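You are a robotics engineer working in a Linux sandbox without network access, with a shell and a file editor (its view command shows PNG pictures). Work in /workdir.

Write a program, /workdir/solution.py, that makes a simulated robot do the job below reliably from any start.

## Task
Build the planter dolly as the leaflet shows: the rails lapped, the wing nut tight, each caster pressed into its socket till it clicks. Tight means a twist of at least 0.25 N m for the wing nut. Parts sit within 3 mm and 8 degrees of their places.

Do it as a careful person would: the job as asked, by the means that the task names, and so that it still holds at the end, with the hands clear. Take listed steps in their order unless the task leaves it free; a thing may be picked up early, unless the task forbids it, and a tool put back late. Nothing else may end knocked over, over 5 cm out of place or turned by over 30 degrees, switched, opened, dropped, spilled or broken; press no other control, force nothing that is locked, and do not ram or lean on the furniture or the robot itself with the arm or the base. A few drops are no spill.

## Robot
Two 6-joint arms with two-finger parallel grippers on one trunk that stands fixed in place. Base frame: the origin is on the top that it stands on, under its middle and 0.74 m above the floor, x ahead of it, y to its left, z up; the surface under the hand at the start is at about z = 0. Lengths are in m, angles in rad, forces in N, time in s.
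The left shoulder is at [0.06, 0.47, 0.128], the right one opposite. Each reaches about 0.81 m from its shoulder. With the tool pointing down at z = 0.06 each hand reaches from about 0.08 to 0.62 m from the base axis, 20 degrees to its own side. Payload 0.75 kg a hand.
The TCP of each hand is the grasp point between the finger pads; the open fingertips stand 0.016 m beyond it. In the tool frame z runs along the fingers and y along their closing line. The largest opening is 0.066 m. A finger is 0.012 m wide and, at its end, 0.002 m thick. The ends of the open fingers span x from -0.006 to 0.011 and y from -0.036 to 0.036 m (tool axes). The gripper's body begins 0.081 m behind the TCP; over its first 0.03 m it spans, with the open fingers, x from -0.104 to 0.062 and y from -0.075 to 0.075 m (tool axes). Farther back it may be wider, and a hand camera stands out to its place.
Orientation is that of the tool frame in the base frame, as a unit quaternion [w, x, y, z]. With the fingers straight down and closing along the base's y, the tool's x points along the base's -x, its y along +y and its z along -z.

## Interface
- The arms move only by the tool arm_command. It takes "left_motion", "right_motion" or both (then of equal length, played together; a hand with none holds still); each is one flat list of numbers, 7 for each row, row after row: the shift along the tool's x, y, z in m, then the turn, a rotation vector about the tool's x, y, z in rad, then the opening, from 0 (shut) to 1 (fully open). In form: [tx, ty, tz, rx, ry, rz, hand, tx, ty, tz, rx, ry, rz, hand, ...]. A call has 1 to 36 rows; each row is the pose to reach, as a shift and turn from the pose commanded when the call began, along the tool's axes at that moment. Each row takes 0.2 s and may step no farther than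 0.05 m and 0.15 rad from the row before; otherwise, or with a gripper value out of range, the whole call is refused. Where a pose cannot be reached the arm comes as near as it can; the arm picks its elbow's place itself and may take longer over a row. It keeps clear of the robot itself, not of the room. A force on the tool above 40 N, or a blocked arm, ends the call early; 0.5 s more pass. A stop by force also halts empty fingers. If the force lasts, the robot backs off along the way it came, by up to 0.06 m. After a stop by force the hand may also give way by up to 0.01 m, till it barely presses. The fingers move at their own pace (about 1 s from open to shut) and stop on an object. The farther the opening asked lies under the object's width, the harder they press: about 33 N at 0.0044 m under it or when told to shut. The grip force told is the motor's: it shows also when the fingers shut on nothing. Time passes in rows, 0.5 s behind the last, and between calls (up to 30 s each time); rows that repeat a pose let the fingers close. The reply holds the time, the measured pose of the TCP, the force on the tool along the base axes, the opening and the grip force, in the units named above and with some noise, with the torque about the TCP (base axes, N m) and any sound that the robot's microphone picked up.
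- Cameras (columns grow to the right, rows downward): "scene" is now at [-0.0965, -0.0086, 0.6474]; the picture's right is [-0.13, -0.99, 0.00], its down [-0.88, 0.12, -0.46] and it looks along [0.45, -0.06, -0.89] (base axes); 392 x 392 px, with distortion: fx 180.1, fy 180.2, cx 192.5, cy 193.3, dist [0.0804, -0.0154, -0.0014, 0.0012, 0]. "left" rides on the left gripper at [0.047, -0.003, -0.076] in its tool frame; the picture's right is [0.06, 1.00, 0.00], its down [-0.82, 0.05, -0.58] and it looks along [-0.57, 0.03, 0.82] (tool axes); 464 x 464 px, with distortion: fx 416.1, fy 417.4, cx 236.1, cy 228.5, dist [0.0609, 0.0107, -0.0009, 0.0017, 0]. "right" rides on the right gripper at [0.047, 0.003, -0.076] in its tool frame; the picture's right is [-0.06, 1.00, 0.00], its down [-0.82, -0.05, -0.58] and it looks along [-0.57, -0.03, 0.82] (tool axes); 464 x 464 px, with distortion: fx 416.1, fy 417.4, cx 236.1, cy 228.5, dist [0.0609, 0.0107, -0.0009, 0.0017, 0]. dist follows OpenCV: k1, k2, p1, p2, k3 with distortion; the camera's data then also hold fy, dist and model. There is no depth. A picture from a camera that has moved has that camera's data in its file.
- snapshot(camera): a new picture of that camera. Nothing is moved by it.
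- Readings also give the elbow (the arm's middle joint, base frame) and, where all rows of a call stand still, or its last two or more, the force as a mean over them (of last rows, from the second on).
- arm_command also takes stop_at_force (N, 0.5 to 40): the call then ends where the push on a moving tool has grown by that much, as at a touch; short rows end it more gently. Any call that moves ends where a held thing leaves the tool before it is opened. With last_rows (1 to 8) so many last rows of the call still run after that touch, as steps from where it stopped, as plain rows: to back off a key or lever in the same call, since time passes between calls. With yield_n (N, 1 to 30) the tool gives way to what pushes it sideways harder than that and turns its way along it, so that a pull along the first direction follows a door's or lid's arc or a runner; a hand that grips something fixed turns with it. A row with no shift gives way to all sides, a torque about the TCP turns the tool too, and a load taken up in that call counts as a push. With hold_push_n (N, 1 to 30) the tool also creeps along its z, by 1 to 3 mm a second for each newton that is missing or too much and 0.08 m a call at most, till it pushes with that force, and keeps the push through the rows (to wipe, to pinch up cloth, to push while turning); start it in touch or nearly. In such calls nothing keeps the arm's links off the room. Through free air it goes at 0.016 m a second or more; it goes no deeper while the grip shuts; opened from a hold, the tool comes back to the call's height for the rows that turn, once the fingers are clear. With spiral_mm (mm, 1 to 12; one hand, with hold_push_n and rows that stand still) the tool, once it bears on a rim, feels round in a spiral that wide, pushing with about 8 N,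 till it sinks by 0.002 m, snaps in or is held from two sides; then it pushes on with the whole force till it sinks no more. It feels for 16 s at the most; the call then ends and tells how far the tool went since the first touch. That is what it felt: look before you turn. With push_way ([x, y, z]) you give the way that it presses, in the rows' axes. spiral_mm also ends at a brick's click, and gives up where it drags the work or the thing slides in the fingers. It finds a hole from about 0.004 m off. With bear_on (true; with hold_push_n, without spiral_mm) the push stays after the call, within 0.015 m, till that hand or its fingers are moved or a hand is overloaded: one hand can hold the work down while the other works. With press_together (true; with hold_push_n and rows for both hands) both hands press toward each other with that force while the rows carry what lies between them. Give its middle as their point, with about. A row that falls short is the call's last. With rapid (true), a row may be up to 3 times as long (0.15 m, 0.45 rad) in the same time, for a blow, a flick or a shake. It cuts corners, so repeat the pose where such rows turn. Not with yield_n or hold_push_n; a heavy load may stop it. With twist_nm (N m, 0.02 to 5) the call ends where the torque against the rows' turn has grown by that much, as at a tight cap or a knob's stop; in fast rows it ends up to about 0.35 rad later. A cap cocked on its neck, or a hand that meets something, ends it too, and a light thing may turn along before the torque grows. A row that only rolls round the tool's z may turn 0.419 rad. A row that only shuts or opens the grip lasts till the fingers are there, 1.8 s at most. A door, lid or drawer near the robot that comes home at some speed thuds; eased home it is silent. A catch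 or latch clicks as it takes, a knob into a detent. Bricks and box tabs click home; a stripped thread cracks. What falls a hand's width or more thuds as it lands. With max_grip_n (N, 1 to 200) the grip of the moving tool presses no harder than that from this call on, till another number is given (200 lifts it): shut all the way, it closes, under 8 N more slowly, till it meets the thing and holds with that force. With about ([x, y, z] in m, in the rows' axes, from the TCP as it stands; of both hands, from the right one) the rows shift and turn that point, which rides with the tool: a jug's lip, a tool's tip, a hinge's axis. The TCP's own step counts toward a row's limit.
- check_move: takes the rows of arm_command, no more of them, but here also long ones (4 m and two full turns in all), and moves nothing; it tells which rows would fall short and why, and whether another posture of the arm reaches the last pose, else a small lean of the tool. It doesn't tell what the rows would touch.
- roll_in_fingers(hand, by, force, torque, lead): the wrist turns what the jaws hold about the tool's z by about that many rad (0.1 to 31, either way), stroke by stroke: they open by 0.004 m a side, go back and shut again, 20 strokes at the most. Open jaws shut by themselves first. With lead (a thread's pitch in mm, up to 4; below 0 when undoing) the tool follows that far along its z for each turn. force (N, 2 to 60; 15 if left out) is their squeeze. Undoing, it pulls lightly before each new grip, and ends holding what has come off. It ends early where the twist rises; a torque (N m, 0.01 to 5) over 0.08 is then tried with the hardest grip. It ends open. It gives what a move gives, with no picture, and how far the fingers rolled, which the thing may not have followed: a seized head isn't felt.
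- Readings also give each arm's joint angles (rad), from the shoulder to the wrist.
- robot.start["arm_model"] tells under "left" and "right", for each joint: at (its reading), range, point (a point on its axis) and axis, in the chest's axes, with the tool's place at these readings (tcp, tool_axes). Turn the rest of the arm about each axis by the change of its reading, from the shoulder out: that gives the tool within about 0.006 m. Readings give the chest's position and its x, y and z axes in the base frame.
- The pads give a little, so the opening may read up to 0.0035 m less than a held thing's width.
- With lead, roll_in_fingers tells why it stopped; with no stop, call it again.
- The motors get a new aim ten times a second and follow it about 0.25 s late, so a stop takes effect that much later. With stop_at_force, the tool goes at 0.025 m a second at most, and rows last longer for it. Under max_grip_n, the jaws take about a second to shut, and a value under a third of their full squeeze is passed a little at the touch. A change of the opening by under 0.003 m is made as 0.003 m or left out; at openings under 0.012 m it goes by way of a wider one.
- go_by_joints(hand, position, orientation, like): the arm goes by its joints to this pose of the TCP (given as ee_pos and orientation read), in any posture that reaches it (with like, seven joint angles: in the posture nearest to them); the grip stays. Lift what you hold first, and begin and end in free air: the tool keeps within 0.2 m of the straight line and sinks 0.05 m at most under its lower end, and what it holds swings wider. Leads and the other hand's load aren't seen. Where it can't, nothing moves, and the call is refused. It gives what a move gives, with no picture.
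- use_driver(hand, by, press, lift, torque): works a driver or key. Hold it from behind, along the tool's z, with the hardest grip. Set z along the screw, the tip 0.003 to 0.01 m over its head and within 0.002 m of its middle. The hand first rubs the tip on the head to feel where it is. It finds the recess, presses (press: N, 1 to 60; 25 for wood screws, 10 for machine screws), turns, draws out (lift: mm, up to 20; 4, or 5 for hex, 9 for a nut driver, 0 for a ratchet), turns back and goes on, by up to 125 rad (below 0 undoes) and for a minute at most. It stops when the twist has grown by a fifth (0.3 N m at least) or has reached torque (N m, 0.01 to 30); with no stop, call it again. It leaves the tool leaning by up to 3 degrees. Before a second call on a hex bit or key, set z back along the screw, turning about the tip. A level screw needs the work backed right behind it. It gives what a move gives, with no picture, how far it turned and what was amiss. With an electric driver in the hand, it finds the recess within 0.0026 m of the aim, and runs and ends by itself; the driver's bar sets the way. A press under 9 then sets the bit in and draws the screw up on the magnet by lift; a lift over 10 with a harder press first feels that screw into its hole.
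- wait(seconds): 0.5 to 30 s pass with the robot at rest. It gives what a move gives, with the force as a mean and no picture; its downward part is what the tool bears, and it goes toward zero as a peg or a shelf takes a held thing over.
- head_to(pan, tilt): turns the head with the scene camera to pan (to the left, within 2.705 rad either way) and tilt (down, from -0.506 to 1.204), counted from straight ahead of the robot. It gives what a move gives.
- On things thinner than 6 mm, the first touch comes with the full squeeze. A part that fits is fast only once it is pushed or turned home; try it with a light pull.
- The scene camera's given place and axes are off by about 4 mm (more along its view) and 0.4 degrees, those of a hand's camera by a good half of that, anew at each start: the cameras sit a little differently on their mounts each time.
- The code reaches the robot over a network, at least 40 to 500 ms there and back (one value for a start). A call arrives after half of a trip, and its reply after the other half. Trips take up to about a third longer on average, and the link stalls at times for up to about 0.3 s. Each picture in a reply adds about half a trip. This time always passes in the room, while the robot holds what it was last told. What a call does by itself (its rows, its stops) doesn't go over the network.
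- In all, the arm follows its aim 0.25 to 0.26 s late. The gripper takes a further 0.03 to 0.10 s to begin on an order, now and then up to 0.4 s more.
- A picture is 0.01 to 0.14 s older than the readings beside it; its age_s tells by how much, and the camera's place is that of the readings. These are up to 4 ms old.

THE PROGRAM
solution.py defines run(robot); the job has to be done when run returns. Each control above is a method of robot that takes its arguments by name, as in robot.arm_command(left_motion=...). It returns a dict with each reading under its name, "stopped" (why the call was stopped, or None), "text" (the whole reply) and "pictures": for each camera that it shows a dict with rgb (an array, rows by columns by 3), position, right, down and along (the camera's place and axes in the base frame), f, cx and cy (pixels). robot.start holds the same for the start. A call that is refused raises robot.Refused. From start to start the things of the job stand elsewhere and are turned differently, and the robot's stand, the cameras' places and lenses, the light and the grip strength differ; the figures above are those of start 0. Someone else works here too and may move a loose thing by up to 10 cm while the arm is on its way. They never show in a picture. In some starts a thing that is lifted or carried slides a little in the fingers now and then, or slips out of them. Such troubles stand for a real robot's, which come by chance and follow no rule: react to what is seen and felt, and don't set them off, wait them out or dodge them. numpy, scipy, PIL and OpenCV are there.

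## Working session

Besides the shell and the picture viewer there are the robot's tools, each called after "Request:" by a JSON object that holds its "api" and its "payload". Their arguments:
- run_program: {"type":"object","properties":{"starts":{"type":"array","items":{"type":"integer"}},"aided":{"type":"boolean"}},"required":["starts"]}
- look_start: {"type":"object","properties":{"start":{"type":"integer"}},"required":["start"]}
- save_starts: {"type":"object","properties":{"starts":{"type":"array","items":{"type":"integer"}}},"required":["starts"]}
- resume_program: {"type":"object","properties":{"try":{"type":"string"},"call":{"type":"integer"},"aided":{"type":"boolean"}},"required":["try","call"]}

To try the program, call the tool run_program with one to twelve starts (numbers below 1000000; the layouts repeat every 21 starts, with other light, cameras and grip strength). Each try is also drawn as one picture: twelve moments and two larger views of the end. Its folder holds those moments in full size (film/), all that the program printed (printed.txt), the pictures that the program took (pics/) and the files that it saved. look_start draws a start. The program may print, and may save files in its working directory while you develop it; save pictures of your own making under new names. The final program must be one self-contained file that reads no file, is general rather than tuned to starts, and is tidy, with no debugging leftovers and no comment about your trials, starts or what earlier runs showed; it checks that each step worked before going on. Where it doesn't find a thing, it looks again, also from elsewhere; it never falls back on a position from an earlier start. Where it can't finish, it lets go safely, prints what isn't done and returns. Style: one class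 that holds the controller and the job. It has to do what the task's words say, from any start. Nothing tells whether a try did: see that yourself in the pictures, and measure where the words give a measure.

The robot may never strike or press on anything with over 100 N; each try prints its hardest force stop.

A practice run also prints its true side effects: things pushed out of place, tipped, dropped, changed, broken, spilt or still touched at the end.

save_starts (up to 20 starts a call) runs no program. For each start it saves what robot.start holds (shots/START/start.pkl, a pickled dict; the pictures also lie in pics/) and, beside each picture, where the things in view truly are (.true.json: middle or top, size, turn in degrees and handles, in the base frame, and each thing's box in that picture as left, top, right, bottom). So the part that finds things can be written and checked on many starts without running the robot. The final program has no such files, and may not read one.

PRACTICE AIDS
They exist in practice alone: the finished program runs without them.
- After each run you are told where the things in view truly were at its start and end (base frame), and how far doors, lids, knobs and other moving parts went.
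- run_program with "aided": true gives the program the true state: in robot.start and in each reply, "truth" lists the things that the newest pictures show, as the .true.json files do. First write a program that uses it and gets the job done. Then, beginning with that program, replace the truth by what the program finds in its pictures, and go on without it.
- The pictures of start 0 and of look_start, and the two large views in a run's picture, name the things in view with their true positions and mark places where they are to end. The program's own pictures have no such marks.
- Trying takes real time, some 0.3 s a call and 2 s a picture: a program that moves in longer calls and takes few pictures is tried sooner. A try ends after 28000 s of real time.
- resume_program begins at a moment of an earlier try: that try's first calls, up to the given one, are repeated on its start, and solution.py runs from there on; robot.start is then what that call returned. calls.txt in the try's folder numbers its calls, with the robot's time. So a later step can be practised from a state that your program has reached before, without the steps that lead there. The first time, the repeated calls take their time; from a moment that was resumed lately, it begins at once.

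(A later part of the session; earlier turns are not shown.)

Request:
{"api": "run_program", "payload": {"starts": [22,24,26,28,29,30,31,32,33,34,35,36]}}

```text
start 22: the program ran to its end; ended at 1276 s after 732 calls; force stops 0; side effects: none; picture: runs/053_start22/film.png
truly, at the start (base frame, m): bolt rail middle [0.344, -0.16, 0.02], turned 4.0 degrees; cross rail middle [0.207, 0.09, 0.013], turned -87.0 degrees; caster socket middle [0.117, 0.043, 0.016], turned -108.0 degrees; caster socket middle [0.415, 0.235, 0.016], turned 32.0 degrees; caster socket middle [0.29, -0.055, 0.016], turned 174.0 degrees; caster socket middle [0.326, -0.222, 0.016], turned -10.0 degrees; wing nut middle [0.094, -0.204, 0.009], turned 131.0 degrees; stem caster middle [0.32, -0.588, 0.013], turned -62.0 degrees; stem caster middle [0.507, -0.375, 0.013], turned -33.0 degrees; stem caster middle [0.301, -0.269, 0.013], turned 83.0 degrees; stem caster middle [0.531, -0.485, 0.013], turned -65.0 degrees; caster block middle [0.32, -0.455, 0.018], turned -90.0 degrees; caster block middle [0.215, -0.415, 0.018], turned -90.0 degrees; socket block middle [0.28, 0.125, 0.013], turned -90.0 degrees
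truly, at the end (base frame, m): bolt rail middle [0.312, -0.058, 0.02], turned 144.0 degrees; cross rail middle [0.312, -0.058, 0.013], turned -128.0 degrees; caster socket middle [0.211, 0.016, 0.023], turned -87.0 degrees; wing nut middle [0.312, -0.058, 0.038], turned -63.0 degrees; stem caster middle [0.204, 0.025, 0.054], turned 128.0 degrees; stem caster middle [0.239, -0.147, 0.054], turned 68.0 degrees; stem caster middle [0.414, -0.121, 0.054], turned 81.0 degrees; stem caster middle [0.387, 0.052, 0.054], turned 97.0 degrees; caster block middle [0.32, -0.455, 0.018], turned -90.0 degrees; caster block middle [0.215, -0.415, 0.018], turned -90.0 degrees
Setback: the bolt rail is not where it was
The dolly is built.
#732 END t=1276 cpu=114

start 24: the program ran to its end; ended at 2133 s after 1136 calls; force stops 0; side effects: none; picture: runs/053_start24/film.png
truly, at the start (base frame, m): bolt rail middle [0.409, -0.06, 0.02], turned 94.0 degrees; cross rail middle [0.438, 0.341, 0.013], turned -63.0 degrees; caster socket middle [0.238, 0.112, 0.016], turned -60.0 degrees; caster socket middle [0.179, 0.005, 0.016], turned 16.0 degrees; caster socket middle [0.2, 0.346, 0.016], turned 47.0 degrees; caster socket middle [0.495, 0.081, 0.016], turned -178.0 degrees; wing nut middle [0.094, 0.211, 0.009], turned 108.0 degrees; stem caster middle [0.232, -0.332, 0.013], turned 143.0 degrees; stem caster middle [0.158, -0.34, 0.013], turned -120.0 degrees; stem caster middle [0.271, -0.047, 0.013], turned -61.0 degrees; stem caster middle [0.319, -0.365, 0.013], turned 56.0 degrees; caster block middle [0.32, -0.255, 0.018], turned -90.0 degrees; caster block middle [0.215, -0.215, 0.018], turned -90.0 degrees; socket block middle [0.28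, 0.325, 0.013], turned -90.0 degrees; leaflet middle [0.669, -0.086, 0.133], turned -92.0 degrees
truly, at the end (base frame, m): bolt rail middle [0.267, 0.001, 0.02], turned 89.0 degrees; cross rail middle [0.267, 0.001, 0.013], turned -180.0 degrees; caster socket middle [0.392, 0.001, 0.023], turned 18.0 degrees; caster socket middle [0.142, 0.001, 0.023], turned -2.0 degrees; caster socket middle [0.265, -0.124, 0.023], turned -28.0 degrees; caster socket middle [0.27, 0.126, 0.023], turned -146.0 degrees; wing nut middle [0.267, 0.001, 0.038], turned 5.0 degrees; stem caster middle [0.268, -0.114, 0.054], turned 73.0 degrees; stem caster middle [0.39, 0.011, 0.055], turned 104.0 degrees; stem caster middle [0.464, -0.33, 0.013], turned -150.0 degrees; stem caster middle [0.319, -0.365, 0.013], turned 56.0 degrees; socket block middle [0.28, 0.325, 0.013], turned -90.0 degrees; caster block middle [0.32, -0.255, 0.018], turned -90.0 degrees; caster block middle [0.207, -0.216, 0.018], turned -84.0 degrees
Setback: the socket is not where it was
Setback: there is no room to press the caster
Setback: there is no room to press the caster
Setback: there is no room to press the caster
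Setback: there is no room to press the caster
Setback: there is no room to press the caster
Setback: there is no room to press the caster
Setback: there is no room to press the caster
Setback: there is no room to press the caster
Not fitted: 3 x caster
#1136 END t=2133 cpu=213

start 26: the program ran to its end; ended at 1358 s after 783 calls; force stops 0; side effects: none; picture: runs/053_start26/film.png
truly, at the start (base frame, m): bolt rail middle [0.448, -0.104, 0.02], turned 88.0 degrees; cross rail middle [0.33, 0.402, 0.013], turned -15.0 degrees; caster socket middle [0.483, 0.112, 0.016], turned 123.0 degrees; caster socket middle [0.225, 0.289, 0.016], turned -49.0 degrees; caster socket middle [0.2, 0.116, 0.016], turned -60.0 degrees; caster socket middle [0.142, 0.278, 0.016], turned 177.0 degrees; wing nut middle [0.273, 0.038, 0.009], turned -15.0 degrees; stem caster middle [0.315, -0.054, 0.013], turned -147.0 degrees; stem caster middle [0.071, -0.17, 0.013], turned -22.0 degrees; stem caster middle [0.313, -0.502, 0.013], turned -166.0 degrees; stem caster middle [0.447, -0.329, 0.013], turned -154.0 degrees; caster block middle [0.32, -0.355, 0.018], turned -90.0 degrees; caster block middle [0.215, -0.315, 0.018], turned -90.0 degrees; socket block middle [0.28, 0.225, 0.013], turned -90.0 degrees; leaflet middle [0.642, -0.079, 0.133], turned -82.0 degrees
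truly, at the end (base frame, m): bolt rail middle [0.274, -0.048, 0.02], turned 36.0 degrees; cross rail middle [0.274, -0.048, 0.013], turned -53.0 degrees; caster socket middle [0.375, 0.024, 0.023], turned 94.0 degrees; wing nut middle [0.274, -0.048, 0.038], turned 40.0 degrees; stem caster middle [0.374, 0.035, 0.054], turned 95.0 degrees; stem caster middle [0.168, -0.131, 0.054], turned -113.0 degrees; stem caster middle [0.192, 0.043, 0.054], turned -128.0 degrees; stem caster middle [0.34, -0.155, 0.054], turned -142.0 degrees; caster block middle [0.32, -0.355, 0.018], turned -90.0 degrees; caster block middle [0.215, -0.315, 0.018], turned -90.0 degrees; socket block middle [0.28, 0.225, 0.013], turned -90.0 degrees
Setback: the caster is not where it was
The dolly is built.
#783 END t=1358 cpu=123

start 28: the program ran to its end; ended at 1093 s after 667 calls; force stops 0; side effects: none; picture: runs/053_start28/film.png
truly, at the start (base frame, m): bolt rail middle [0.415, -0.117, 0.02], turned -3.0 degrees; cross rail middle [0.118, 0.092, 0.013], turned 92.0 degrees; caster socket middle [0.204, 0.229, 0.016], turned 77.0 degrees; caster socket middle [0.23, 0.299, 0.016], turned -156.0 degrees; caster socket middle [0.451, -0.032, 0.016], turned -67.0 degrees; caster socket middle [0.296, -0.175, 0.016], turned -1.0 degrees; wing nut middle [0.208, -0.153, 0.009], turned -102.0 degrees; stem caster middle [0.231, -0.269, 0.013], turned -148.0 degrees; stem caster middle [0.468, -0.239, 0.013], turned -155.0 degrees; stem caster middle [0.091, -0.136, 0.013], turned 99.0 degrees; stem caster middle [0.309, -0.342, 0.013], turned -113.0 degrees; socket block middle [0.28, 0.125, 0.013], turned -90.0 degrees; caster block middle [0.298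, -0.434, 0.018], turned -101.0 degrees; caster block middle [0.215, -0.415, 0.018], turned -90.0 degrees; leaflet middle [0.693, -0.149, 0.133], turned -92.0 degrees
truly, at the end (base frame, m): bolt rail middle [0.331, -0.065, 0.02], turned 63.0 degrees; cross rail middle [0.331, -0.065, 0.013], turned -26.0 degrees; caster socket middle [0.218, -0.011, 0.023], turned 10.0 degrees; wing nut middle [0.331, -0.065, 0.038], turned -159.0 degrees; stem caster middle [0.212, -0.019, 0.054], turned -129.0 degrees; stem caster middle [0.278, -0.167, 0.054], turned 64.0 degrees; stem caster middle [0.45, -0.112, 0.054], turned 50.0 degrees; stem caster middle [0.377, 0.045, 0.054], turned -176.0 degrees; caster block middle [0.298, -0.434, 0.018], turned -101.0 degrees; caster block middle [0.215, -0.415, 0.018], turned -90.0 degrees
The dolly is built.
#667 END t=1093 cpu=85

start 29: the program ran to its end; ended at 1606 s after 843 calls; force stops 0; side effects: none; picture: runs/053_start29/film.png
truly, at the start (base frame, m): bolt rail middle [0.38, 0.002, 0.02], turned 178.0 degrees; cross rail middle [0.163, 0.241, 0.013], turned -102.0 degrees; caster socket middle [0.423, 0.258, 0.016], turned 48.0 degrees; caster socket middle [0.252, 0.123, 0.016], turned -77.0 degrees; caster socket middle [0.334, 0.08, 0.016], turned -67.0 degrees; caster socket middle [0.484, 0.303, 0.016], turned -172.0 degrees; wing nut middle [0.075, -0.269, 0.009], turned -34.0 degrees; stem caster middle [0.126, -0.179, 0.013], turned -39.0 degrees; stem caster middle [0.219, -0.417, 0.013], turned 54.0 degrees; stem caster middle [0.154, -0.074, 0.013], turned 70.0 degrees; stem caster middle [0.424, -0.211, 0.013], turned -105.0 degrees; caster block middle [0.32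, -0.305, 0.018], turned -90.0 degrees; caster block middle [0.215, -0.265, 0.018], turned -90.0 degrees; socket block middle [0.28, 0.275, 0.013], turned -90.0 degrees; leaflet middle [0.679, -0.004, 0.133], turned -89.0 degrees
truly, at the end (base frame, m): bolt rail middle [0.316, -0.008, 0.02], turned 153.0 degrees; cross rail middle [0.316, -0.008, 0.013], turned -115.0 degrees; caster socket middle [0.205, 0.048, 0.023], turned -69.0 degrees; caster socket middle [0.37, 0.105, 0.023], turned -58.0 degrees; wing nut middle [0.316, -0.008, 0.038], turned 129.0 degrees; stem caster middle [0.196, 0.055, 0.054], turned 138.0 degrees; stem caster middle [0.362, 0.112, 0.054], turned 139.0 degrees; stem caster middle [0.265, -0.11, 0.054], turned 77.0 degrees; stem caster middle [0.418, -0.067, 0.054], turned -163.0 degrees; caster block middle [0.32, -0.305, 0.018], turned -90.0 degrees; socket block middle [0.28, 0.275, 0.013], turned -90.0 degrees; caster block middle [0.215, -0.265, 0.018], turned -90.0 degrees
Setback: the socket is not where it was
The dolly is built.
#843 END t=1606 cpu=112

start 30: the program ran to its end; ended at 1516 s after 806 calls; force stops 1, the hardest at 40 N; side effects: none; picture: runs/053_start30/film.png
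truly, at the start (base frame, m): bolt rail middle [0.368, -0.007, 0.02], turned -89.0 degrees; cross rail middle [0.2, 0.295, 0.013], turned -90.0 degrees; caster socket middle [0.423, 0.402, 0.016], turned -160.0 degrees; caster socket middle [0.445, 0.174, 0.016], turned -70.0 degrees; caster socket middle [0.334, 0.253, 0.016], turned -153.0 degrees; caster socket middle [0.097, 0.274, 0.016], turned -75.0 degrees; wing nut middle [0.456, 0.109, 0.009], turned 94.0 degrees; stem caster middle [0.175, 0.072, 0.013], turned 129.0 degrees; stem caster middle [0.48, -0.101, 0.013], turned 86.0 degrees; stem caster middle [0.212, -0.064, 0.013], turned -112.0 degrees; stem caster middle [0.238, -0.366, 0.013], turned -99.0 degrees; socket block middle [0.28, 0.325, 0.013], turned -90.0 degrees; caster block middle [0.32, -0.255, 0.018], turned -90.0 degrees; caster block middle [0.215, -0.215, 0.018], turned -90.0 degrees; leaflet middle [0.688, 0.128, 0.133], turned -92.0 degrees
truly, at the end (base frame, m): bolt rail middle [0.241, 0.008, 0.02], turned -151.0 degrees; cross rail middle [0.241, 0.008, 0.013], turned -59.0 degrees; caster socket middle [0.35, 0.068, 0.023], turned -154.0 degrees; wing nut middle [0.241, 0.008, 0.038], turned -90.0 degrees; stem caster middle [0.297, -0.108, 0.054], turned -135.0 degrees; stem caster middle [0.345, 0.078, 0.054], turned 119.0 degrees; stem caster middle [0.124, -0.061, 0.054], turned -138.0 degrees; stem caster middle [0.17, 0.108, 0.054], turned -136.0 degrees; socket block middle [0.28, 0.325, 0.013], turned -90.0 degrees; caster block middle [0.32, -0.255, 0.018], turned -90.0 degrees; caster block middle [0.215, -0.215, 0.018], turned -90.0 degrees
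Setback: the socket is not where it was
The dolly is built.
#806 END t=1516 cpu=116

start 31: the program did not end by itself; ended at 311 s after 140 calls; force stops 0; side effects: none; picture: runs/053_start31/film.png
truly, at the start (base frame, m): bolt rail middle [0.381, 0.036, 0.02], turned -19.0 degrees; cross rail middle [0.41, 0.311, 0.013], turned 77.0 degrees; caster socket middle [0.088, 0.212, 0.016], turned -178.0 degrees; caster socket middle [0.183, 0.104, 0.016], turned -18.0 degrees; caster socket middle [0.16, 0.222, 0.016], turned 106.0 degrees; caster socket middle [0.217, 0.375, 0.016], turned 59.0 degrees; wing nut middle [0.194, 0.319, 0.009], turned -150.0 degrees; stem caster middle [0.289, -0.11, 0.013], turned -166.0 degrees; stem caster middle [0.111, 0.031, 0.013], turned 159.0 degrees; stem caster middle [0.428, -0.109, 0.013], turned -149.0 degrees; stem caster middle [0.522, -0.279, 0.013], turned 128.0 degrees; socket block middle [0.28, 0.325, 0.013], turned -90.0 degrees; caster block middle [0.215, -0.215, 0.018], turned -90.0 degrees; caster block middle [0.32, -0.255, 0.018], turned -90.0 degrees; leaflet middle [0.705, -0.024, 0.133], turned -90.0 degrees
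truly, at the end (base frame, m): bolt rail middle [0.381, 0.036, 0.02], turned -19.0 degrees; cross rail middle [0.41, 0.311, 0.013], turned 77.0 degrees; caster socket middle [0.088, 0.212, 0.016], turned -178.0 degrees; caster socket middle [0.183, 0.104, 0.016], turned -18.0 degrees; caster socket middle [0.16, 0.222, 0.016], turned 106.0 degrees; caster socket middle [0.217, 0.375, 0.016], turned 59.0 degrees; wing nut middle [0.194, 0.319, 0.009], turned -150.0 degrees; stem caster middle [0.289, -0.11, 0.013], turned -166.0 degrees; stem caster middle [0.111, 0.031, 0.013], turned 159.0 degrees; stem caster middle [0.428, -0.109, 0.013], turned -149.0 degrees; stem caster middle [0.522, -0.279, 0.013], turned 128.0 degrees; caster block middle [0.215, -0.215, 0.018], turned -90.0 degrees; caster block middle [0.32, -0.255, 0.018], turned -90.0 degrees; socket block middle [0.28, 0.325, 0.013], turned -90.0 degrees

start 32: the program ran to its end; ended at 1087 s after 646 calls; force stops 0; side effects: none; picture: runs/053_start32/film.png
truly, at the start (base frame, m): bolt rail middle [0.335, 0.186, 0.02], turned -168.0 degrees; cross rail middle [0.267, 0.616, 0.013], turned -17.0 degrees; caster socket middle [0.497, 0.311, 0.016], turned -54.0 degrees; caster socket middle [0.456, 0.461, 0.016], turned 144.0 degrees; caster socket middle [0.363, 0.373, 0.016], turned -120.0 degrees; caster socket middle [0.289, 0.097, 0.016], turned -151.0 degrees; wing nut middle [0.113, 0.208, 0.009], turned 85.0 degrees; stem caster middle [0.114, 0.028, 0.013], turned -12.0 degrees; stem caster middle [0.508, -0.203, 0.013], turned 146.0 degrees; stem caster middle [0.429, 0.037, 0.013], turned 10.0 degrees; stem caster middle [0.103, -0.23, 0.013], turned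 59.0 degrees; caster block middle [0.215, -0.115, 0.018], turned -90.0 degrees; caster block middle [0.32, -0.155, 0.018], turned -90.0 degrees; socket block middle [0.28, 0.425, 0.013], turned -90.0 degrees; leaflet middle [0.682, 0.118, 0.133], turned -89.0 degrees
truly, at the end (base frame, m): bolt rail middle [0.289, 0.207, 0.02], turned -139.0 degrees; cross rail middle [0.289, 0.207, 0.013], turned -48.0 degrees; caster socket middle [0.372, 0.115, 0.023], turned -134.0 degrees; wing nut middle [0.289, 0.207, 0.038], turned 94.0 degrees; stem caster middle [0.382, 0.109, 0.054], turned -32.0 degrees; stem caster middle [0.393, 0.286, 0.054], turned -17.0 degrees; stem caster middle [0.185, 0.131, 0.054], turned 147.0 degrees; stem caster middle [0.212, 0.292, 0.054], turned -45.0 degrees; socket block middle [0.28, 0.425, 0.013], turned -90.0 degrees
The dolly is built.
#646 END t=1087 cpu=86

start 33: the program ran to its end; ended at 2293 s after 1175 calls; force stops 0; side effects: none; picture: runs/053_start33/film.png
truly, at the start (base frame, m): bolt rail middle [0.419, 0.108, 0.02], turned 33.0 degrees; cross rail middle [0.083, 0.224, 0.013], turned -109.0 degrees; caster socket middle [0.377, 0.276, 0.016], turned -17.0 degrees; caster socket middle [0.354, 0.422, 0.016], turned -70.0 degrees; caster socket middle [0.397, 0.373, 0.016], turned 10.0 degrees; caster socket middle [0.455, 0.539, 0.016], turned -80.0 degrees; wing nut middle [0.244, 0.005, 0.009], turned -51.0 degrees; stem caster middle [0.098, -0.083, 0.013], turned 180.0 degrees; stem caster middle [0.112, 0.015, 0.013], turned -72.0 degrees; stem caster middle [0.287, -0.292, 0.013], turned 17.0 degrees; stem caster middle [0.425, -0.113, 0.013], turned 135.0 degrees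; caster block middle [0.32, -0.155, 0.018], turned -90.0 degrees; caster block middle [0.215, -0.115, 0.018], turned -90.0 degrees; socket block middle [0.28, 0.425, 0.013], turned -90.0 degrees; leaflet middle [0.699, 0.125, 0.133], turned -90.0 degrees
truly, at the end (base frame, m): bolt rail middle [0.29, 0.103, 0.02], turned 69.0 degrees; cross rail middle [0.29, 0.103, 0.013], turned 160.0 degrees; caster socket middle [0.173, 0.144, 0.023], turned -2.0 degrees; caster socket middle [0.408, 0.06, 0.023], turned 172.0 degrees; wing nut middle [0.29, 0.103, 0.038], turned -81.0 degrees; stem caster middle [0.326, 0.225, 0.054], turned 147.0 degrees; stem caster middle [0.177, 0.135, 0.054], turned -64.0 degrees; stem caster middle [0.403, 0.07, 0.054], turned 115.0 degrees; stem caster middle [0.241, -0.004, 0.054], turned 115.0 degrees; socket block middle [0.28, 0.425, 0.013], turned -90.0 degrees
Setback: the socket is not where it was
Setback: the caster slipped out of the fingers
Setback: the caster does not go in
The dolly is built.
#1175 END t=2292 cpu=151

start 34: the program ran to its end; ended at 1257 s after 707 calls; force stops 0; side effects: none; picture: runs/053_start34/film.png
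truly, at the start (base frame, m): bolt rail middle [0.296, -0.019, 0.02], turned -115.0 degrees; cross rail middle [0.149, 0.17, 0.013], turned -94.0 degrees; caster socket middle [0.467, 0.292, 0.016], turned 129.0 degrees; caster socket middle [0.396, 0.169, 0.016], turned 33.0 degrees; caster socket middle [0.303, 0.243, 0.016], turned -164.0 degrees; caster socket middle [0.294, 0.35, 0.016], turned 107.0 degrees; wing nut middle [0.15, -0.132, 0.009], turned -134.0 degrees; stem caster middle [0.07, -0.248, 0.013], turned 108.0 degrees; stem caster middle [0.388, -0.366, 0.013], turned -151.0 degrees; stem caster middle [0.401, -0.257, 0.013], turned 119.0 degrees; stem caster middle [0.033, -0.125, 0.013], turned 116.0 degrees; caster block middle [0.27, -0.305, 0.018], turned -90.0 degrees; socket block middle [0.23, 0.275, 0.013], turned -90.0 degrees; caster block middle [0.165, -0.265, 0.018], turned -90.0 degrees; leaflet middle [0.619, -0.113, 0.133], turned -83.0 degrees
truly, at the end (base frame, m): bolt rail middle [0.295, -0.023, 0.02], turned -122.0 degrees; cross rail middle [0.295, -0.023, 0.013], turned -31.0 degrees; wing nut middle [0.295, -0.023, 0.038], turned 40.0 degrees; stem caster middle [0.182, 0.033, 0.054], turned -125.0 degrees; stem caster middle [0.353, 0.076, 0.054], turned -140.0 degrees; stem caster middle [0.223, -0.138, 0.054], turned -123.0 degrees; stem caster middle [0.402, -0.076, 0.054], turned 88.0 degrees; caster block middle [0.27, -0.305, 0.018], turned -90.0 degrees; socket block middle [0.23, 0.275, 0.013], turned -90.0 degrees; caster block middle [0.165, -0.265, 0.018], turned -90.0 degrees
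The dolly is built.
#707 END t=1257 cpu=94

start 35: the program ran to its end; ended at 2388 s after 1193 calls; force stops 0; side effects: none; picture: runs/053_start35/film.png
truly, at the start (base frame, m): bolt rail middle [0.437, -0.019, 0.02], turned 88.0 degrees; cross rail middle [0.202, 0.132, 0.013], turned -94.0 degrees; caster socket middle [0.134, 0.317, 0.016], turned -100.0 degrees; caster socket middle [0.373, 0.022, 0.016], turned 157.0 degrees; caster socket middle [0.281, -0.084, 0.016], turned -22.0 degrees; caster socket middle [0.383, 0.26, 0.016], turned -70.0 degrees; wing nut middle [0.095, 0.053, 0.009], turned 133.0 degrees; stem caster middle [0.132, -0.149, 0.013], turned 7.0 degrees; stem caster middle [0.447, -0.305, 0.013], turned -160.0 degrees; stem caster middle [0.056, -0.279, 0.013], turned 82.0 degrees; stem caster middle [0.456, -0.424, 0.013], turned 58.0 degrees; socket block middle [0.28, 0.175, 0.013], turned -90.0 degrees; caster block middle [0.32, -0.405, 0.018], turned -90.0 degrees; caster block middle [0.215, -0.365, 0.018], turned -90.0 degrees; leaflet middle [0.679, -0.067, 0.133], turned -89.0 degrees
truly, at the end (base frame, m): bolt rail middle [0.309, -0.019, 0.02], turned 5.0 degrees; cross rail middle [0.309, -0.02, 0.013], turned -84.0 degrees; caster socket middle [0.434, -0.008, 0.023], turned 138.0 degrees; caster socket middle [0.185, -0.031, 0.023], turned -107.0 degrees; caster socket middle [0.296, 0.105, 0.023], turned -81.0 degrees; wing nut middle [0.309, -0.019, 0.038], turned 4.0 degrees; stem caster middle [0.324, -0.133, 0.054], turned 81.0 degrees; stem caster middle [0.176, -0.037, 0.054], turned -147.0 degrees; stem caster middle [0.292, 0.115, 0.054], turned 110.0 degrees; stem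 caster middle [0.436, 0.003, 0.056], turned 80.0 degrees; caster block middle [0.32, -0.405, 0.018], turned -90.0 degrees; caster block middle [0.215, -0.365, 0.018], turned -90.0 degrees; socket block middle [0.318, 0.188, 0.013], turned -69.0 degrees
Setback: there was no way to move the socket from where it lay
Setback: there is no room to press the caster
Setback: there is no room to press the caster
Setback: there is no room to press the caster
Setback: there is no room to press the caster
Setback: there is no room to press the caster
Setback: there is no room to press the caster
Setback: there is no room to press the caster
Setback: there is no room to press the caster
Not fitted: 1 x caster
#1193 END t=2388 cpu=150

start 36: the program ran to its end; ended at 1658 s after 842 calls; force stops 0; side effects: none; picture: runs/053_start36/film.png
truly, at the start (base frame, m): bolt rail middle [0.307, -0.145, 0.02], turned -1.0 degrees; cross rail middle [0.198, 0.079, 0.013], turned -90.0 degrees; caster socket middle [0.396, 0.203, 0.016], turned 113.0 degrees; caster socket middle [0.424, 0.024, 0.016], turned 34.0 degrees; caster socket middle [0.094, 0.037, 0.016], turned 46.0 degrees; caster socket middle [0.301, 0.098, 0.016], turned -40.0 degrees; wing nut middle [0.339, -0.064, 0.009], turned -163.0 degrees; stem caster middle [0.058, -0.188, 0.013], turned 108.0 degrees; stem caster middle [0.431, -0.318, 0.013], turned 134.0 degrees; stem caster middle [0.065, -0.313, 0.013], turned 163.0 degrees; stem caster middle [0.355, -0.474, 0.013], turned 115.0 degrees; caster block middle [0.32, -0.305, 0.018], turned -90.0 degrees; caster block middle [0.215, -0.265, 0.018], turned -90.0 degrees; socket block middle [0.28, 0.275, 0.013], turned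 -90.0 degrees; leaflet middle [0.64, -0.096, 0.133], turned -96.0 degrees
truly, at the end (base frame, m): bolt rail middle [0.316, -0.006, 0.02], turned -60.0 degrees; cross rail middle [0.316, -0.006, 0.013], turned -149.0 degrees; wing nut middle [0.316, -0.006, 0.038], turned -67.0 degrees; stem caster middle [0.382, -0.104, 0.054], turned 75.0 degrees; stem caster middle [0.205, -0.06, 0.054], turned 107.0 degrees; stem caster middle [0.244, 0.097, 0.054], turned -149.0 degrees; stem caster middle [0.42, 0.069, 0.054], turned 107.0 degrees; caster block middle [0.32, -0.305, 0.018], turned -90.0 degrees; socket block middle [0.28, 0.275, 0.013], turned -90.0 degrees; caster block middle [0.215, -0.265, 0.018], turned -90.0 degrees
Setback: the socket is not where it was
The dolly is built.
#842 END t=1658 cpu=116
```

```bash
cd /workdir; wc -l src/*.py; ls runs | tail -20; cat solution.py; tail -5 runs/053_start31/calls.txt; tail -20 runs/053_start31/detail.txt; cat runs/053_start31/printed.txt
```

```text
   158 src/10_geometry.py
   157 src/20_shapes.py
    98 src/22_kinds.py
   186 src/30_vision.py
    87 src/32_specks.py
   193 src/34_search.py
    20 src/40_helpers.py
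   120 src/42_grasps.py
   202 src/50_motion.py
   227 src/60_look.py
   165 src/70_plan.py
   212 src/80_hands.py
    72 src/85_nut.py
   172 src/90_job.py
  2069 total
052_start16
052_start17
052_start19
052_start2
052_start3
052_start5
052_start7
052_start9
053_start22
053_start24
053_start26
053_start28
053_start29
053_start30
053_start31
053_start32
053_start33
053_start34
053_start35
053_start36
import sys; sys.path.insert(0,'/workdir/dev')
from devrun import *
def run(robot):
    Dev.quiet+=('wiggle',);full(robot)
136 303.1 s wait
137 303.3 s snapshot
138 309.9 s arm_command
139 311.1 s wait
140 311.2 s snapshottail: cannot open 'runs/053_start31/detail.txt' for reading: No such file or directory
```

```bash
cd /workdir; cat src/10_geometry.py src/20_shapes.py src/22_kinds.py
```

```text
"""Builds the planter dolly: laps the rails, tightens the wing nut, sets the sockets, presses in the casters.

The hand cameras survey the table. Specks of the table top that show in several pictures calibrate both
arms, and shape models fitted to the pictures' edges give the parts' poses. Every grasp is planned against
a height map of what was seen, and every step is checked by sight and feel before the next one begins.
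"""
import itertools
import math
from collections import Counter
from contextlib import suppress
from types import SimpleNamespace as Record

import cv2
import numpy as np
from scipy.ndimage import maximum_filter
from scipy.spatial import ConvexHull
from scipy.spatial.transform import Rotation

MM = 0.001
DEG = math.pi / 180
UP = np.array([0.0, 0.0, 1.0])


# ---------------------------------------------------------------- rigid motions

def rx(angle):
    c, s = math.cos(angle), math.sin(angle)
    return np.array([[1, 0, 0], [0, c, -s], [0, s, c]])


def ry(angle):
    c, s = math.cos(angle), math.sin(angle)
    return np.array([[c, 0, s], [0, 1, 0], [-s, 0, c]])


def rz(angle):
    c, s = math.cos(angle), math.sin(angle)
    return np.array([[c, -s, 0], [s, c, 0], [0, 0, 1]])


def frame(turn=np.eye(3), place=(0, 0, 0)):
    pose = np.eye(4)
    pose[:3, :3], pose[:3, 3] = turn, place
    return pose


def inverse(pose):
    return frame(pose[:3, :3].T, -pose[:3, :3].T @ pose[:3, 3])


def shifted(pose, by):
    return frame(pose[:3, :3], pose[:3, 3] + by)


def apply(pose, points):
    return np.asarray(points) @ pose[:3, :3].T + pose[:3, 3]


def from_twist(twist):
    return frame(cv2.Rodrigues(np.array(twist[3:], float))[0], twist[:3])


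def to_twist(pose):
    return np.r_[pose[:3, 3], Rotation.from_matrix(pose[:3, :3]).as_rotvec()]


def unit(vectors):
    return vectors / np.maximum(np.linalg.norm(vectors, axis=-1, keepdims=True), 1e-12)


def wrap(angle, period=2 * math.pi):
    return (angle + period / 2) % period - period / 2


def heading(pose):
    return math.atan2(pose[1, 0], pose[0, 0])


def apart(a, b):
    """Distance and angle between two poses."""
    cosine = (np.trace(a[:3, :3].T @ b[:3, :3]) - 1) / 2
    return np.linalg.norm(a[:3, 3] - b[:3, 3]), math.acos(np.clip(cosine, -1, 1))


# ---------------------------------------------------------------- the arms

HANDS = ('left', 'right')
SIDE = {'left': 1, 'right': -1}
SHOULDER = {hand: np.array([0.06, 0.47 * SIDE[hand], 0.128]) for hand in HANDS}
READING_SIGN = {'left': np.array([-1, 1, 1, -1, 1, -1]), 'right': np.ones(6)}
UPPER_ARM, FOREARM, WRIST_TO_TCP = np.array([0.05955, 0, 0.3]), 0.3, 0.1997
JOINT_LOW = np.array([-2.6, -1.6, 0.5, -2.0, 0.3, -2.95])
JOINT_HIGH = np.array([2.6, 1.17, 2.85, 2.0, 2.12, 2.95])
JOINT_PLAY = np.array([2.8, 17, 4.2, 2.2, 2.4, 2.2]) / 1000
JOINT_STIFFNESS = np.array([200, 200, 200, 60, 60, 60])
TOOL_DOWN = np.diag([-1.0, 1.0, -1.0])


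def arm_chain(hand, q):
    """The tool's pose, and a point on and the direction of each joint's axis."""
    base = rz(q[0])
    upper = base @ ry(q[1])
    fore = upper @ ry(q[2])
    rolled = fore @ rz(q[3])
    tool = rolled @ ry(q[4]) @ rz(q[5])
    elbow = SHOULDER[hand] + upper @ UPPER_ARM
    wrist = elbow + fore[:, 2] * FOREARM
    points = np.array([SHOULDER[hand], SHOULDER[hand], elbow, wrist, wrist, wrist])
    axes = np.array([UP, base[:, 1], base[:, 1], fore[:, 2], rolled[:, 1], tool[:, 2]])
    return frame(tool, wrist + tool[:, 2] * WRIST_TO_TCP), points, axes


def forward(hand, q):
    return arm_chain(hand, q)[0]


def backward(hand, pose):
    """The elbow-up joint angles that give this tool pose; None if it is out of reach."""
    x, y, z = pose[:3, 3] - pose[:3, 2] * WRIST_TO_TCP - SHOULDER[hand]
    out, upper, kink = math.hypot(x, y), math.hypot(*UPPER_ARM), math.atan2(UPPER_ARM[0], UPPER_ARM[2])
    cosine = (out * out + z * z - upper * upper - FOREARM ** 2) / (2 * upper * FOREARM)
    if abs(cosine) >= 1:
        return None
    bend = math.acos(cosine)
    pan = math.atan2(y, x)
    lift = math.atan2(out, z) - math.atan2(FOREARM * math.sin(bend), upper + FOREARM * cosine) - kink
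    wrist = (rz(pan) @ ry(lift + bend + kink)).T @ pose[:3, :3]
    return np.array([pan, lift, bend + kink, math.atan2(wrist[1, 2], wrist[0, 2]),
                     math.acos(np.clip(wrist[2, 2], -1, 1)), math.atan2(wrist[2, 1], -wrist[2, 0])])


def nearby_joints(hand, q, pose):
    """The joint angles that give a pose very near to that of q."""
    tool, points, axes = arm_chain(hand, q)
    slope = np.c_[np.cross(axes, tool[:3, 3] - points), axes].T
    miss = np.r_[pose[:3, 3] - tool[:3, 3], to_twist(pose @ inverse(tool))[3:]]
    return q + np.linalg.lstsq(slope, miss, rcond=1e-3)[0]


def sag(hand, q):
    """How far each soft joint's command has to lie beyond its angle to carry the arm's weight."""
    tool, points, axes = arm_chain(hand, q)
    tool_lever = np.cross(axes, tool[:3, 3] - points)[:, 2]
    wrist_lever = np.cross(axes, points[4] - points)[:, 2]
    return tool_lever * [0, 0.02, 0.012, 0.037, 0.015, 0] + wrist_lever * [0, 0.018, 0.008, 0, 0, 0]


def bearing(hand, q, force):
    """How far the joints' commands have to lead for a blocked tool to press straight down with this force."""
    tool, points, axes = arm_chain(hand, q)
    lever = np.cross(axes, tool[:3, 3] - points)[:, 2]
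    return -force * lever / JOINT_STIFFNESS - JOINT_PLAY * np.tanh(lever / 0.05)


def opening_for(width):
    return float(np.interp(width / MM, [0, 10, 20, 32.8, 50, 66], [0, 0.15, 0.3, 0.5, 0.75, 1]))


# ---------------------------------------------------------------- shapes (drawn in mm, kept in m)

AXLE = 12, 0, 35


def solid(corners):
    corners = np.asarray(corners, float) * MM
    middle = (corners.max(0) + corners.min(0)) / 2
    hull = ConvexHull(corners)
    return Record(corners=corners[hull.vertices], faces=corners[hull.simplices], middle=middle,
                  planes=np.unique(np.round(hull.equations, 6), axis=0),
                  radius=np.linalg.norm(corners - middle, axis=1).max())


def skin(solids, spacing):
    """Points spread over the faces of convex solids."""
    points = []
    for face in np.concatenate([s.faces for s in solids]):
        n = math.ceil(np.linalg.norm(face - np.roll(face, 1, 0), axis=1).max() / spacing)
        shares = [(i, j, n - i - j) for i in range(n + 1) for j in range(n + 1 - i)]
        points.append(np.array(shares) @ face / n)
    points = np.concatenate([s.corners for s in solids] + points)
    return points[np.unique(np.round(points / spacing * 1.5), axis=0, return_index=True)[1]]


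def lathe(profile, at=(0, 0, 0), axes=(0, 1, 2), sides=32, creases=True, cuts=()):
    """A turned piece. profile: (radius, height) up its outside; cuts: where a new convex part begins."""
    def point(radius, height, angle):
        return np.array([radius * math.cos(angle), radius * math.sin(angle), height])[list(axes)]

    step = 2 * math.pi / sides
    slopes = np.diff(np.array(profile, float), axis=0)
    normals = unit(np.c_[slopes[:, 1], -slopes[:, 0]])
    edges = []
    for angle, (k, corner) in itertools.product(np.arange(sides) * step, enumerate(profile[:-1])):
        start = point(*corner, angle) + at
        if k > 0 and corner[0] > 0:
            edges.append((start, point(*corner, angle + step) + at, point(*normals[k - 1], angle + step / 2),
                          point(*normals[k], angle + step / 2), creases and normals[k - 1] @ normals[k] < 0.9))
        if normals[k][0] > 0.1:
            edges.append((start, point(*profile[k + 1], angle) + at, point(*normals[k], angle - step / 2),
                          point(*normals[k], angle + step / 2), False))
    return edges, [[point(*corner, n * step) + at for corner in profile[i:j] for n in range(sides)]
                   for i, j in itertools.pairwise([0, *cuts, len(profile)])]


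def prism(outline, y0, y1, convex_parts=None):
    """An outline of (x, z) corners, anticlockwise, pulled from y0 to y1."""
    sides = np.roll(outline, -1, 0) - np.array(outline, float)
    normals = unit(np.c_[sides[:, 1], np.zeros(len(sides)), -sides[:, 0]])
    edges = []
    for k, ((x, z), (dx, dz)) in enumerate(zip(outline, sides)):
        edges += [((x, y0, z), (x + dx, y0, z + dz), normals[k], (0, -1, 0), True),
                  ((x, y1, z), (x + dx, y1, z + dz), normals[k], (0, 1, 0), True),
                  ((x, y0, z), (x, y1, z), normals[k - 1], normals[k], normals[k - 1] @ normals[k] < 0.5)]
    return edges, [[(x, y, z) for x, z in part for y in (y0, y1)] for part in convex_parts or [outline]]


def rim(centre, radius, normal=(0, 0, 1)):
    """A circle drawn on a face: the mouth of a hole or the edge of a hub."""
    across = np.array([1.0, 0, 0]), np.cross(normal, [1.0, 0, 0])
    points = [centre + radius * (math.cos(a) * across[0] + math.sin(a) * across[1])
              for a in np.linspace(0, 2 * math.pi, 25)]
    return [(a, b, normal, normal, True) for a, b in itertools.pairwise(points)], []


def box(x0, x1, z0, z1):
    return [(x0, z0), (x1, z0), (x1, z1), (x0, z1)]


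def shape(*pieces, relief=0):
    """relief: how deep inside the convex solids an edge may lie and still be seen."""
    edges = [edge for piece in pieces for edge in piece[0]]
    start, end, left, right, crease = (np.array(column, float) for column in zip(*edges))
    solids = [solid(corners) for piece in pieces for corners in piece[1]]
    corners = np.concatenate([s.corners for s in solids])
    middle = (corners.max(0) + corners.min(0)) / 2
    return Record(start=start * MM, end=end * MM, left=left, right=right, crease=crease, solids=solids,
                  corners=corners, middle=middle, radius=np.linalg.norm(corners - middle, axis=1).max(),
                  skin=skin(solids, 7 * MM), relief=relief * MM)


def rail(with_bolt):
    notch = [(-150, 0), (150, 0), (150, 26), (23.1, 26), (23.1, 13), (-23.1, 13), (-23.1, 26), (-150, 26)]
    ends = [box(-150, -23.1, 0, 26), box(23.1, 150, 0, 26)]
    holes = [rim((x, 0, 26), 7.9) for x in (-125, 125)]
    if with_bolt:
        bolt = lathe([(4, 13), (4, 38.5), (3.1, 40.2), (0, 40.2)], sides=20, creases=False)
        return prism(notch, -22.5, 22.5, ends + [box(-150, 150, 0, 13)]), bolt, *holes
    flipped = [(x, 26 - z) for x, z in notch[::-1]]
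    holes += [rim((0, 0, 26), 4.65), rim((0, 0, 13), 4.65, (0, 0, -1))]
    return prism(flipped, -22.5, 22.5, ends + [box(-150, 150, 13, 26)]), *holes


def crosswise(piece):
    edges, solids = piece
    turn = rz(90 * DEG).T
    return [(*(np.array(edge[:4]) @ turn), edge[4]) for edge in edges], [np.array(corners) @ turn for corners in solids]


def socket_shape():
    return shape(lathe([(0, 0), (6.5, 0), (7.5, 0.9), (7.5, 18.8), (12, 18.8), (12, 29.6), (11.1, 31), (5.95, 31),
                        (4.35, 29.2), (4.35, 28)], cuts=(4,)), relief=2.6)


def nut_shape():
    wing = [(7, 3), (14, 5.85), (19.95, 14.4), (20.6, 16.7), (18.55, 21.5), (16.3, 22.9), (11.2, 21.6), (6.75, 13.2)]
    return shape(lathe([(0, 0), (9.05, 0), (9.05, 12.2), (8.55, 12.7), (0, 12.7)]), prism(wing, -1.9, 1.9),
                 prism([(-x, z) for x, z in wing[::-1]], -1.9, 1.9),
                 rim((0, 0, 12.7), 4.3), rim((0, 0, 0), 4.8, (0, 0, -1)))


def caster_shape():
    """The origin is under the collar, the stem points down, and the wheel's axle runs along y."""
    stem = [(0, -25.2), (3.9, -25.2), (3.9, 0), (9, 0), (9, 4), (13.4, 4), (13.4, 9), (0, 9)]
    fork = [(-11.8, 9.2), (13, 9.2), (19.2, 34), (18.3, 37.3), (16.2, 39.2), (13.6, 41), (11, 40.9), (6.7, 38.3)]
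    tyre = [(0, -9.5), (18.9, -9.5), (22.85, -6), (22.85, 6), (18.9, 9.5), (0, 9.5)]
    axle = [(0, -14.4), (3.3, -14.4), (3.3, 14.4), (0, 14.4)]
    return shape(lathe(stem, sides=24, cuts=(3, 5)), prism(fork, 11.2, 12.75), prism(fork, -12.75, -11.2),
                 lathe(tyre, AXLE, (1, 2, 0)), lathe(axle, AXLE, (1, 2, 0), sides=16),
                 *[rim(np.add(AXLE, (0, 10.1 * side, 0)), 15.1, (0, side, 0)) for side in (-1, 1)])


def block_shape(length, width, height, holes, radius):
    return shape(prism(box(-length / 2, length / 2, 0, height), -width / 2, width / 2),
                 *[rim((x, 0, height), radius) for x in holes])


def post_shape(foot_radius, foot_height, radius, height):
    profile = [(0, 0), (foot_radius, 0), (foot_radius, foot_height), (radius, foot_height), (radius, height)]
    return shape(lathe([*profile, (0, height)], sides=12, cuts=(3,)))


def finger_solid(side, width):
    """One finger in the tool frame, with the jaws this far apart."""
    sections = [(16, -0.5, 10, 0, 2), (-36, -24, 27, 4, 25), (-48, -25, 26, 5, 28), (-70, -19, 21, 6, 28)]
    return solid([(x, side * (y + width / MM / 2), z) for z, x0, x1, y0, y1 in sections
                  for x in (x0, x1) for y in (y0, y1)])


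def fingertip_outline():
    """The edges of the fully open fingertips that the hand's camera sees against the table."""
    lines = [((7, 32.9, 16.4), (0.2, 32.9, 16.4)), ((-2.4, 33.2, 13.3), (-7.6, 34.7, -0.9)),
             ((9, 36.3, 13.9), (11.3, 41.2, 2.5))]
    start, end = np.concatenate([np.array(lines) * [1, side, 1] * MM for side in (-1, 1)]).transpose(1, 0, 2)
    facing_camera = np.tile(-UP, (len(start), 1))
    return Record(start=start, end=end, left=facing_camera, right=facing_camera, crease=1, solids=[], relief=0)


def gripper_body():
    """Slide, camera, motor, bracket and wrist in the tool frame, each with some room to spare."""
    bracket = [(-108, -86), (-127, -119), (-78, -146), (-50, -110)]
    parts = [(box(-26, 26, -103, -66), 82), (box(36, 70, -98, -66), 16), (box(-48, 18, -141, -91), 36),
             (bracket, 32), (box(-46, 46, -240, -129), 46)]
    return [solid([(x, y, z) for x, z in outline for y in (-half, half)]) for outline, half in parts]


# ---------------------------------------------------------------- the things on the table

def resting(model, turn, floor=0.0):
    """The pose in which a shape, so turned, rests on this floor with its middle over the origin."""
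    return frame(turn, np.r_[-turn[:2] @ model.middle, floor - (model.corners @ turn[2]).min()])


def kind(name, model, colour=None, count=0, rests=((0, 0, 180),), hue=0):
    """rests: its ways to lie on a level top, in degrees: tipped about x, then about y, and the turn after which
    it looks the same again."""
    rests = [Record(pose=resting(model, ry(pitch * DEG) @ rx(roll * DEG)), period=period * DEG)
             for roll, pitch, period in rests]
    return Record(name=name, shape=model, colour=colour, count=count, rests=rests, hue=hue)


TABLE, GREY, WOOD, ORANGE = range(4)
RAIL_TOP, HOLE_SPAN, BOLT_TOP = 26 * MM, 125 * MM, 40 * MM
SOCKET_NECK, SOCKET_HEIGHT = 19 * MM, 31 * MM

BOLT_RAIL = kind('bolt rail', shape(*rail(with_bolt=True)), WOOD, 1, hue=1)
CROSS_RAIL = kind('cross rail', shape(*rail(with_bolt=False)), WOOD, 1, hue=-1)
FRAME = kind('lapped rails', shape(*rail(with_bolt=True), *map(crosswise, rail(with_bolt=False))), WOOD, 1)
SOCKET_BLOCK = kind('socket block', block_shape(199, 44, 26, (-75, -25, 25, 75), 7.75), WOOD, 1)
CASTER_BLOCK = kind('caster block', block_shape(141, 70, 36, (-49, 49), 4.3), WOOD, 2)
SOCKET = kind('socket', socket_shape(), ORANGE, 4, ((0, 0, 0), (90, 0, 360), (180, 0, 0), (76, 0, 360)))
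NUT = kind('wing nut', nut_shape(), GREY, 1, ((90, 0, 360), (0, 0, 180), (124, 0, 360)))
CASTER = kind('caster', caster_shape(), GREY, 4, ((90, 0, 360), (-90, 0, 360), (0, -95, 360), (0, 60, 360)))
LEAFLET = kind('leaflet', shape(prism([(0, 0), (193, 0), (165, 265), (150, 265)], -210, 210)), GREY, 1,
               ((0, 0, 180), (180, 180, 180)))
RAILS, SMALL_PARTS = (BOLT_RAIL, CROSS_RAIL), (SOCKET, CASTER, NUT)
SEARCHES = (LEAFLET,), (*RAILS, CASTER_BLOCK, SOCKET_BLOCK), (SOCKET,), (CASTER,), (NUT,)
MAST = kind('camera mast', post_shape(65, 30, 40, 700))
ARM_BASE = kind('arm base', post_shape(114, 25, 75, 170))
WALL = kind('wall', shape(prism(box(-200, 850, 0, 900), -100, 100)))
UNSEEN = kind('unseen things', shape(prism(box(-200, 850, 0, 100), -900, 900),
                                     prism([(500, 100), (850, 100), (850, 350), (620, 350)], -900, 900)))


def thing(of_kind, pose):
    """built: it is on the dolly and moves with it; done: it is home and fast."""
    return Record(kind=of_kind, pose=pose, built=False, done=False)


def walls(edges):
    """Where walls may stand beside a table that reaches this far to the right and to the left."""
    return [thing(WALL, frame(place=(0, y, 0))) for y in (min(edges[0] - 0.26, -0.83), max(edges[1] + 0.26, 0.83))]


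def middle_of(item):
    return apply(item.pose, item.kind.shape.middle)


def spacing_of(item, other):
    return np.linalg.norm(middle_of(item) - middle_of(other))


# ---------------------------------------------------------------- height maps

MAP_ORIGIN, MAP_CELL, MAP_SIZE = np.array([-0.2, -0.9]), 2 * MM, (525, 900)


def cell_of(points):
    cells = np.rint((points[..., :2] - MAP_ORIGIN) / MAP_CELL).astype(int)
    return cells[..., 0].clip(0, MAP_SIZE[0] - 1), cells[..., 1].clip(0, MAP_SIZE[1] - 1)


def height_map(things):
    """The height of the highest thing over each cell of the table."""
    heights = np.zeros(MAP_SIZE, np.float32)
    for item in things:
        for part in item.kind.shape.solids:
            corners = apply(item.pose, part.corners)
            (x0, x1), (y0, y1) = cell_of(np.array([corners.min(0), corners.max(0)]))
            places = np.dstack(np.mgrid[x0:x1 + 1, y0:y1 + 1]) * MAP_CELL + MAP_ORIGIN
            normals = part.planes[:, :3] @ item.pose[:3, :3].T
            room = normals @ item.pose[:3, 3] - part.planes[:, 3] + 0.7 * MM * np.hypot(*normals[:, :2].T)
            level = (room - places @ normals[:, :2].T) / np.where(np.abs(normals[:, 2]) < 1e-6, 1e-6, normals[:, 2])
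            roofs = normals[:, 2] > -1e-6
            top, bottom = level[..., roofs].min(2), level[..., ~roofs].max(2)
            patch = heights[x0:x1 + 1, y0:y1 + 1]
            np.maximum(patch, np.where(top > bottom, top, 0), out=patch)
    return heights


def widened(heights, margin):
    return cv2.dilate(heights, disc(round(margin / MAP_CELL)))


def free_room(heights):
    """For each cell, how far away the nearest thing is."""
    return cv2.distanceTransform(np.uint8(heights == 0), cv2.DIST_L2, 5) * MAP_CELL


def headroom(heights, points):
    """How far the lowest of these points stays over what is under it."""
    return (points[..., 2] - heights[cell_of(points)]).min(-1)
```

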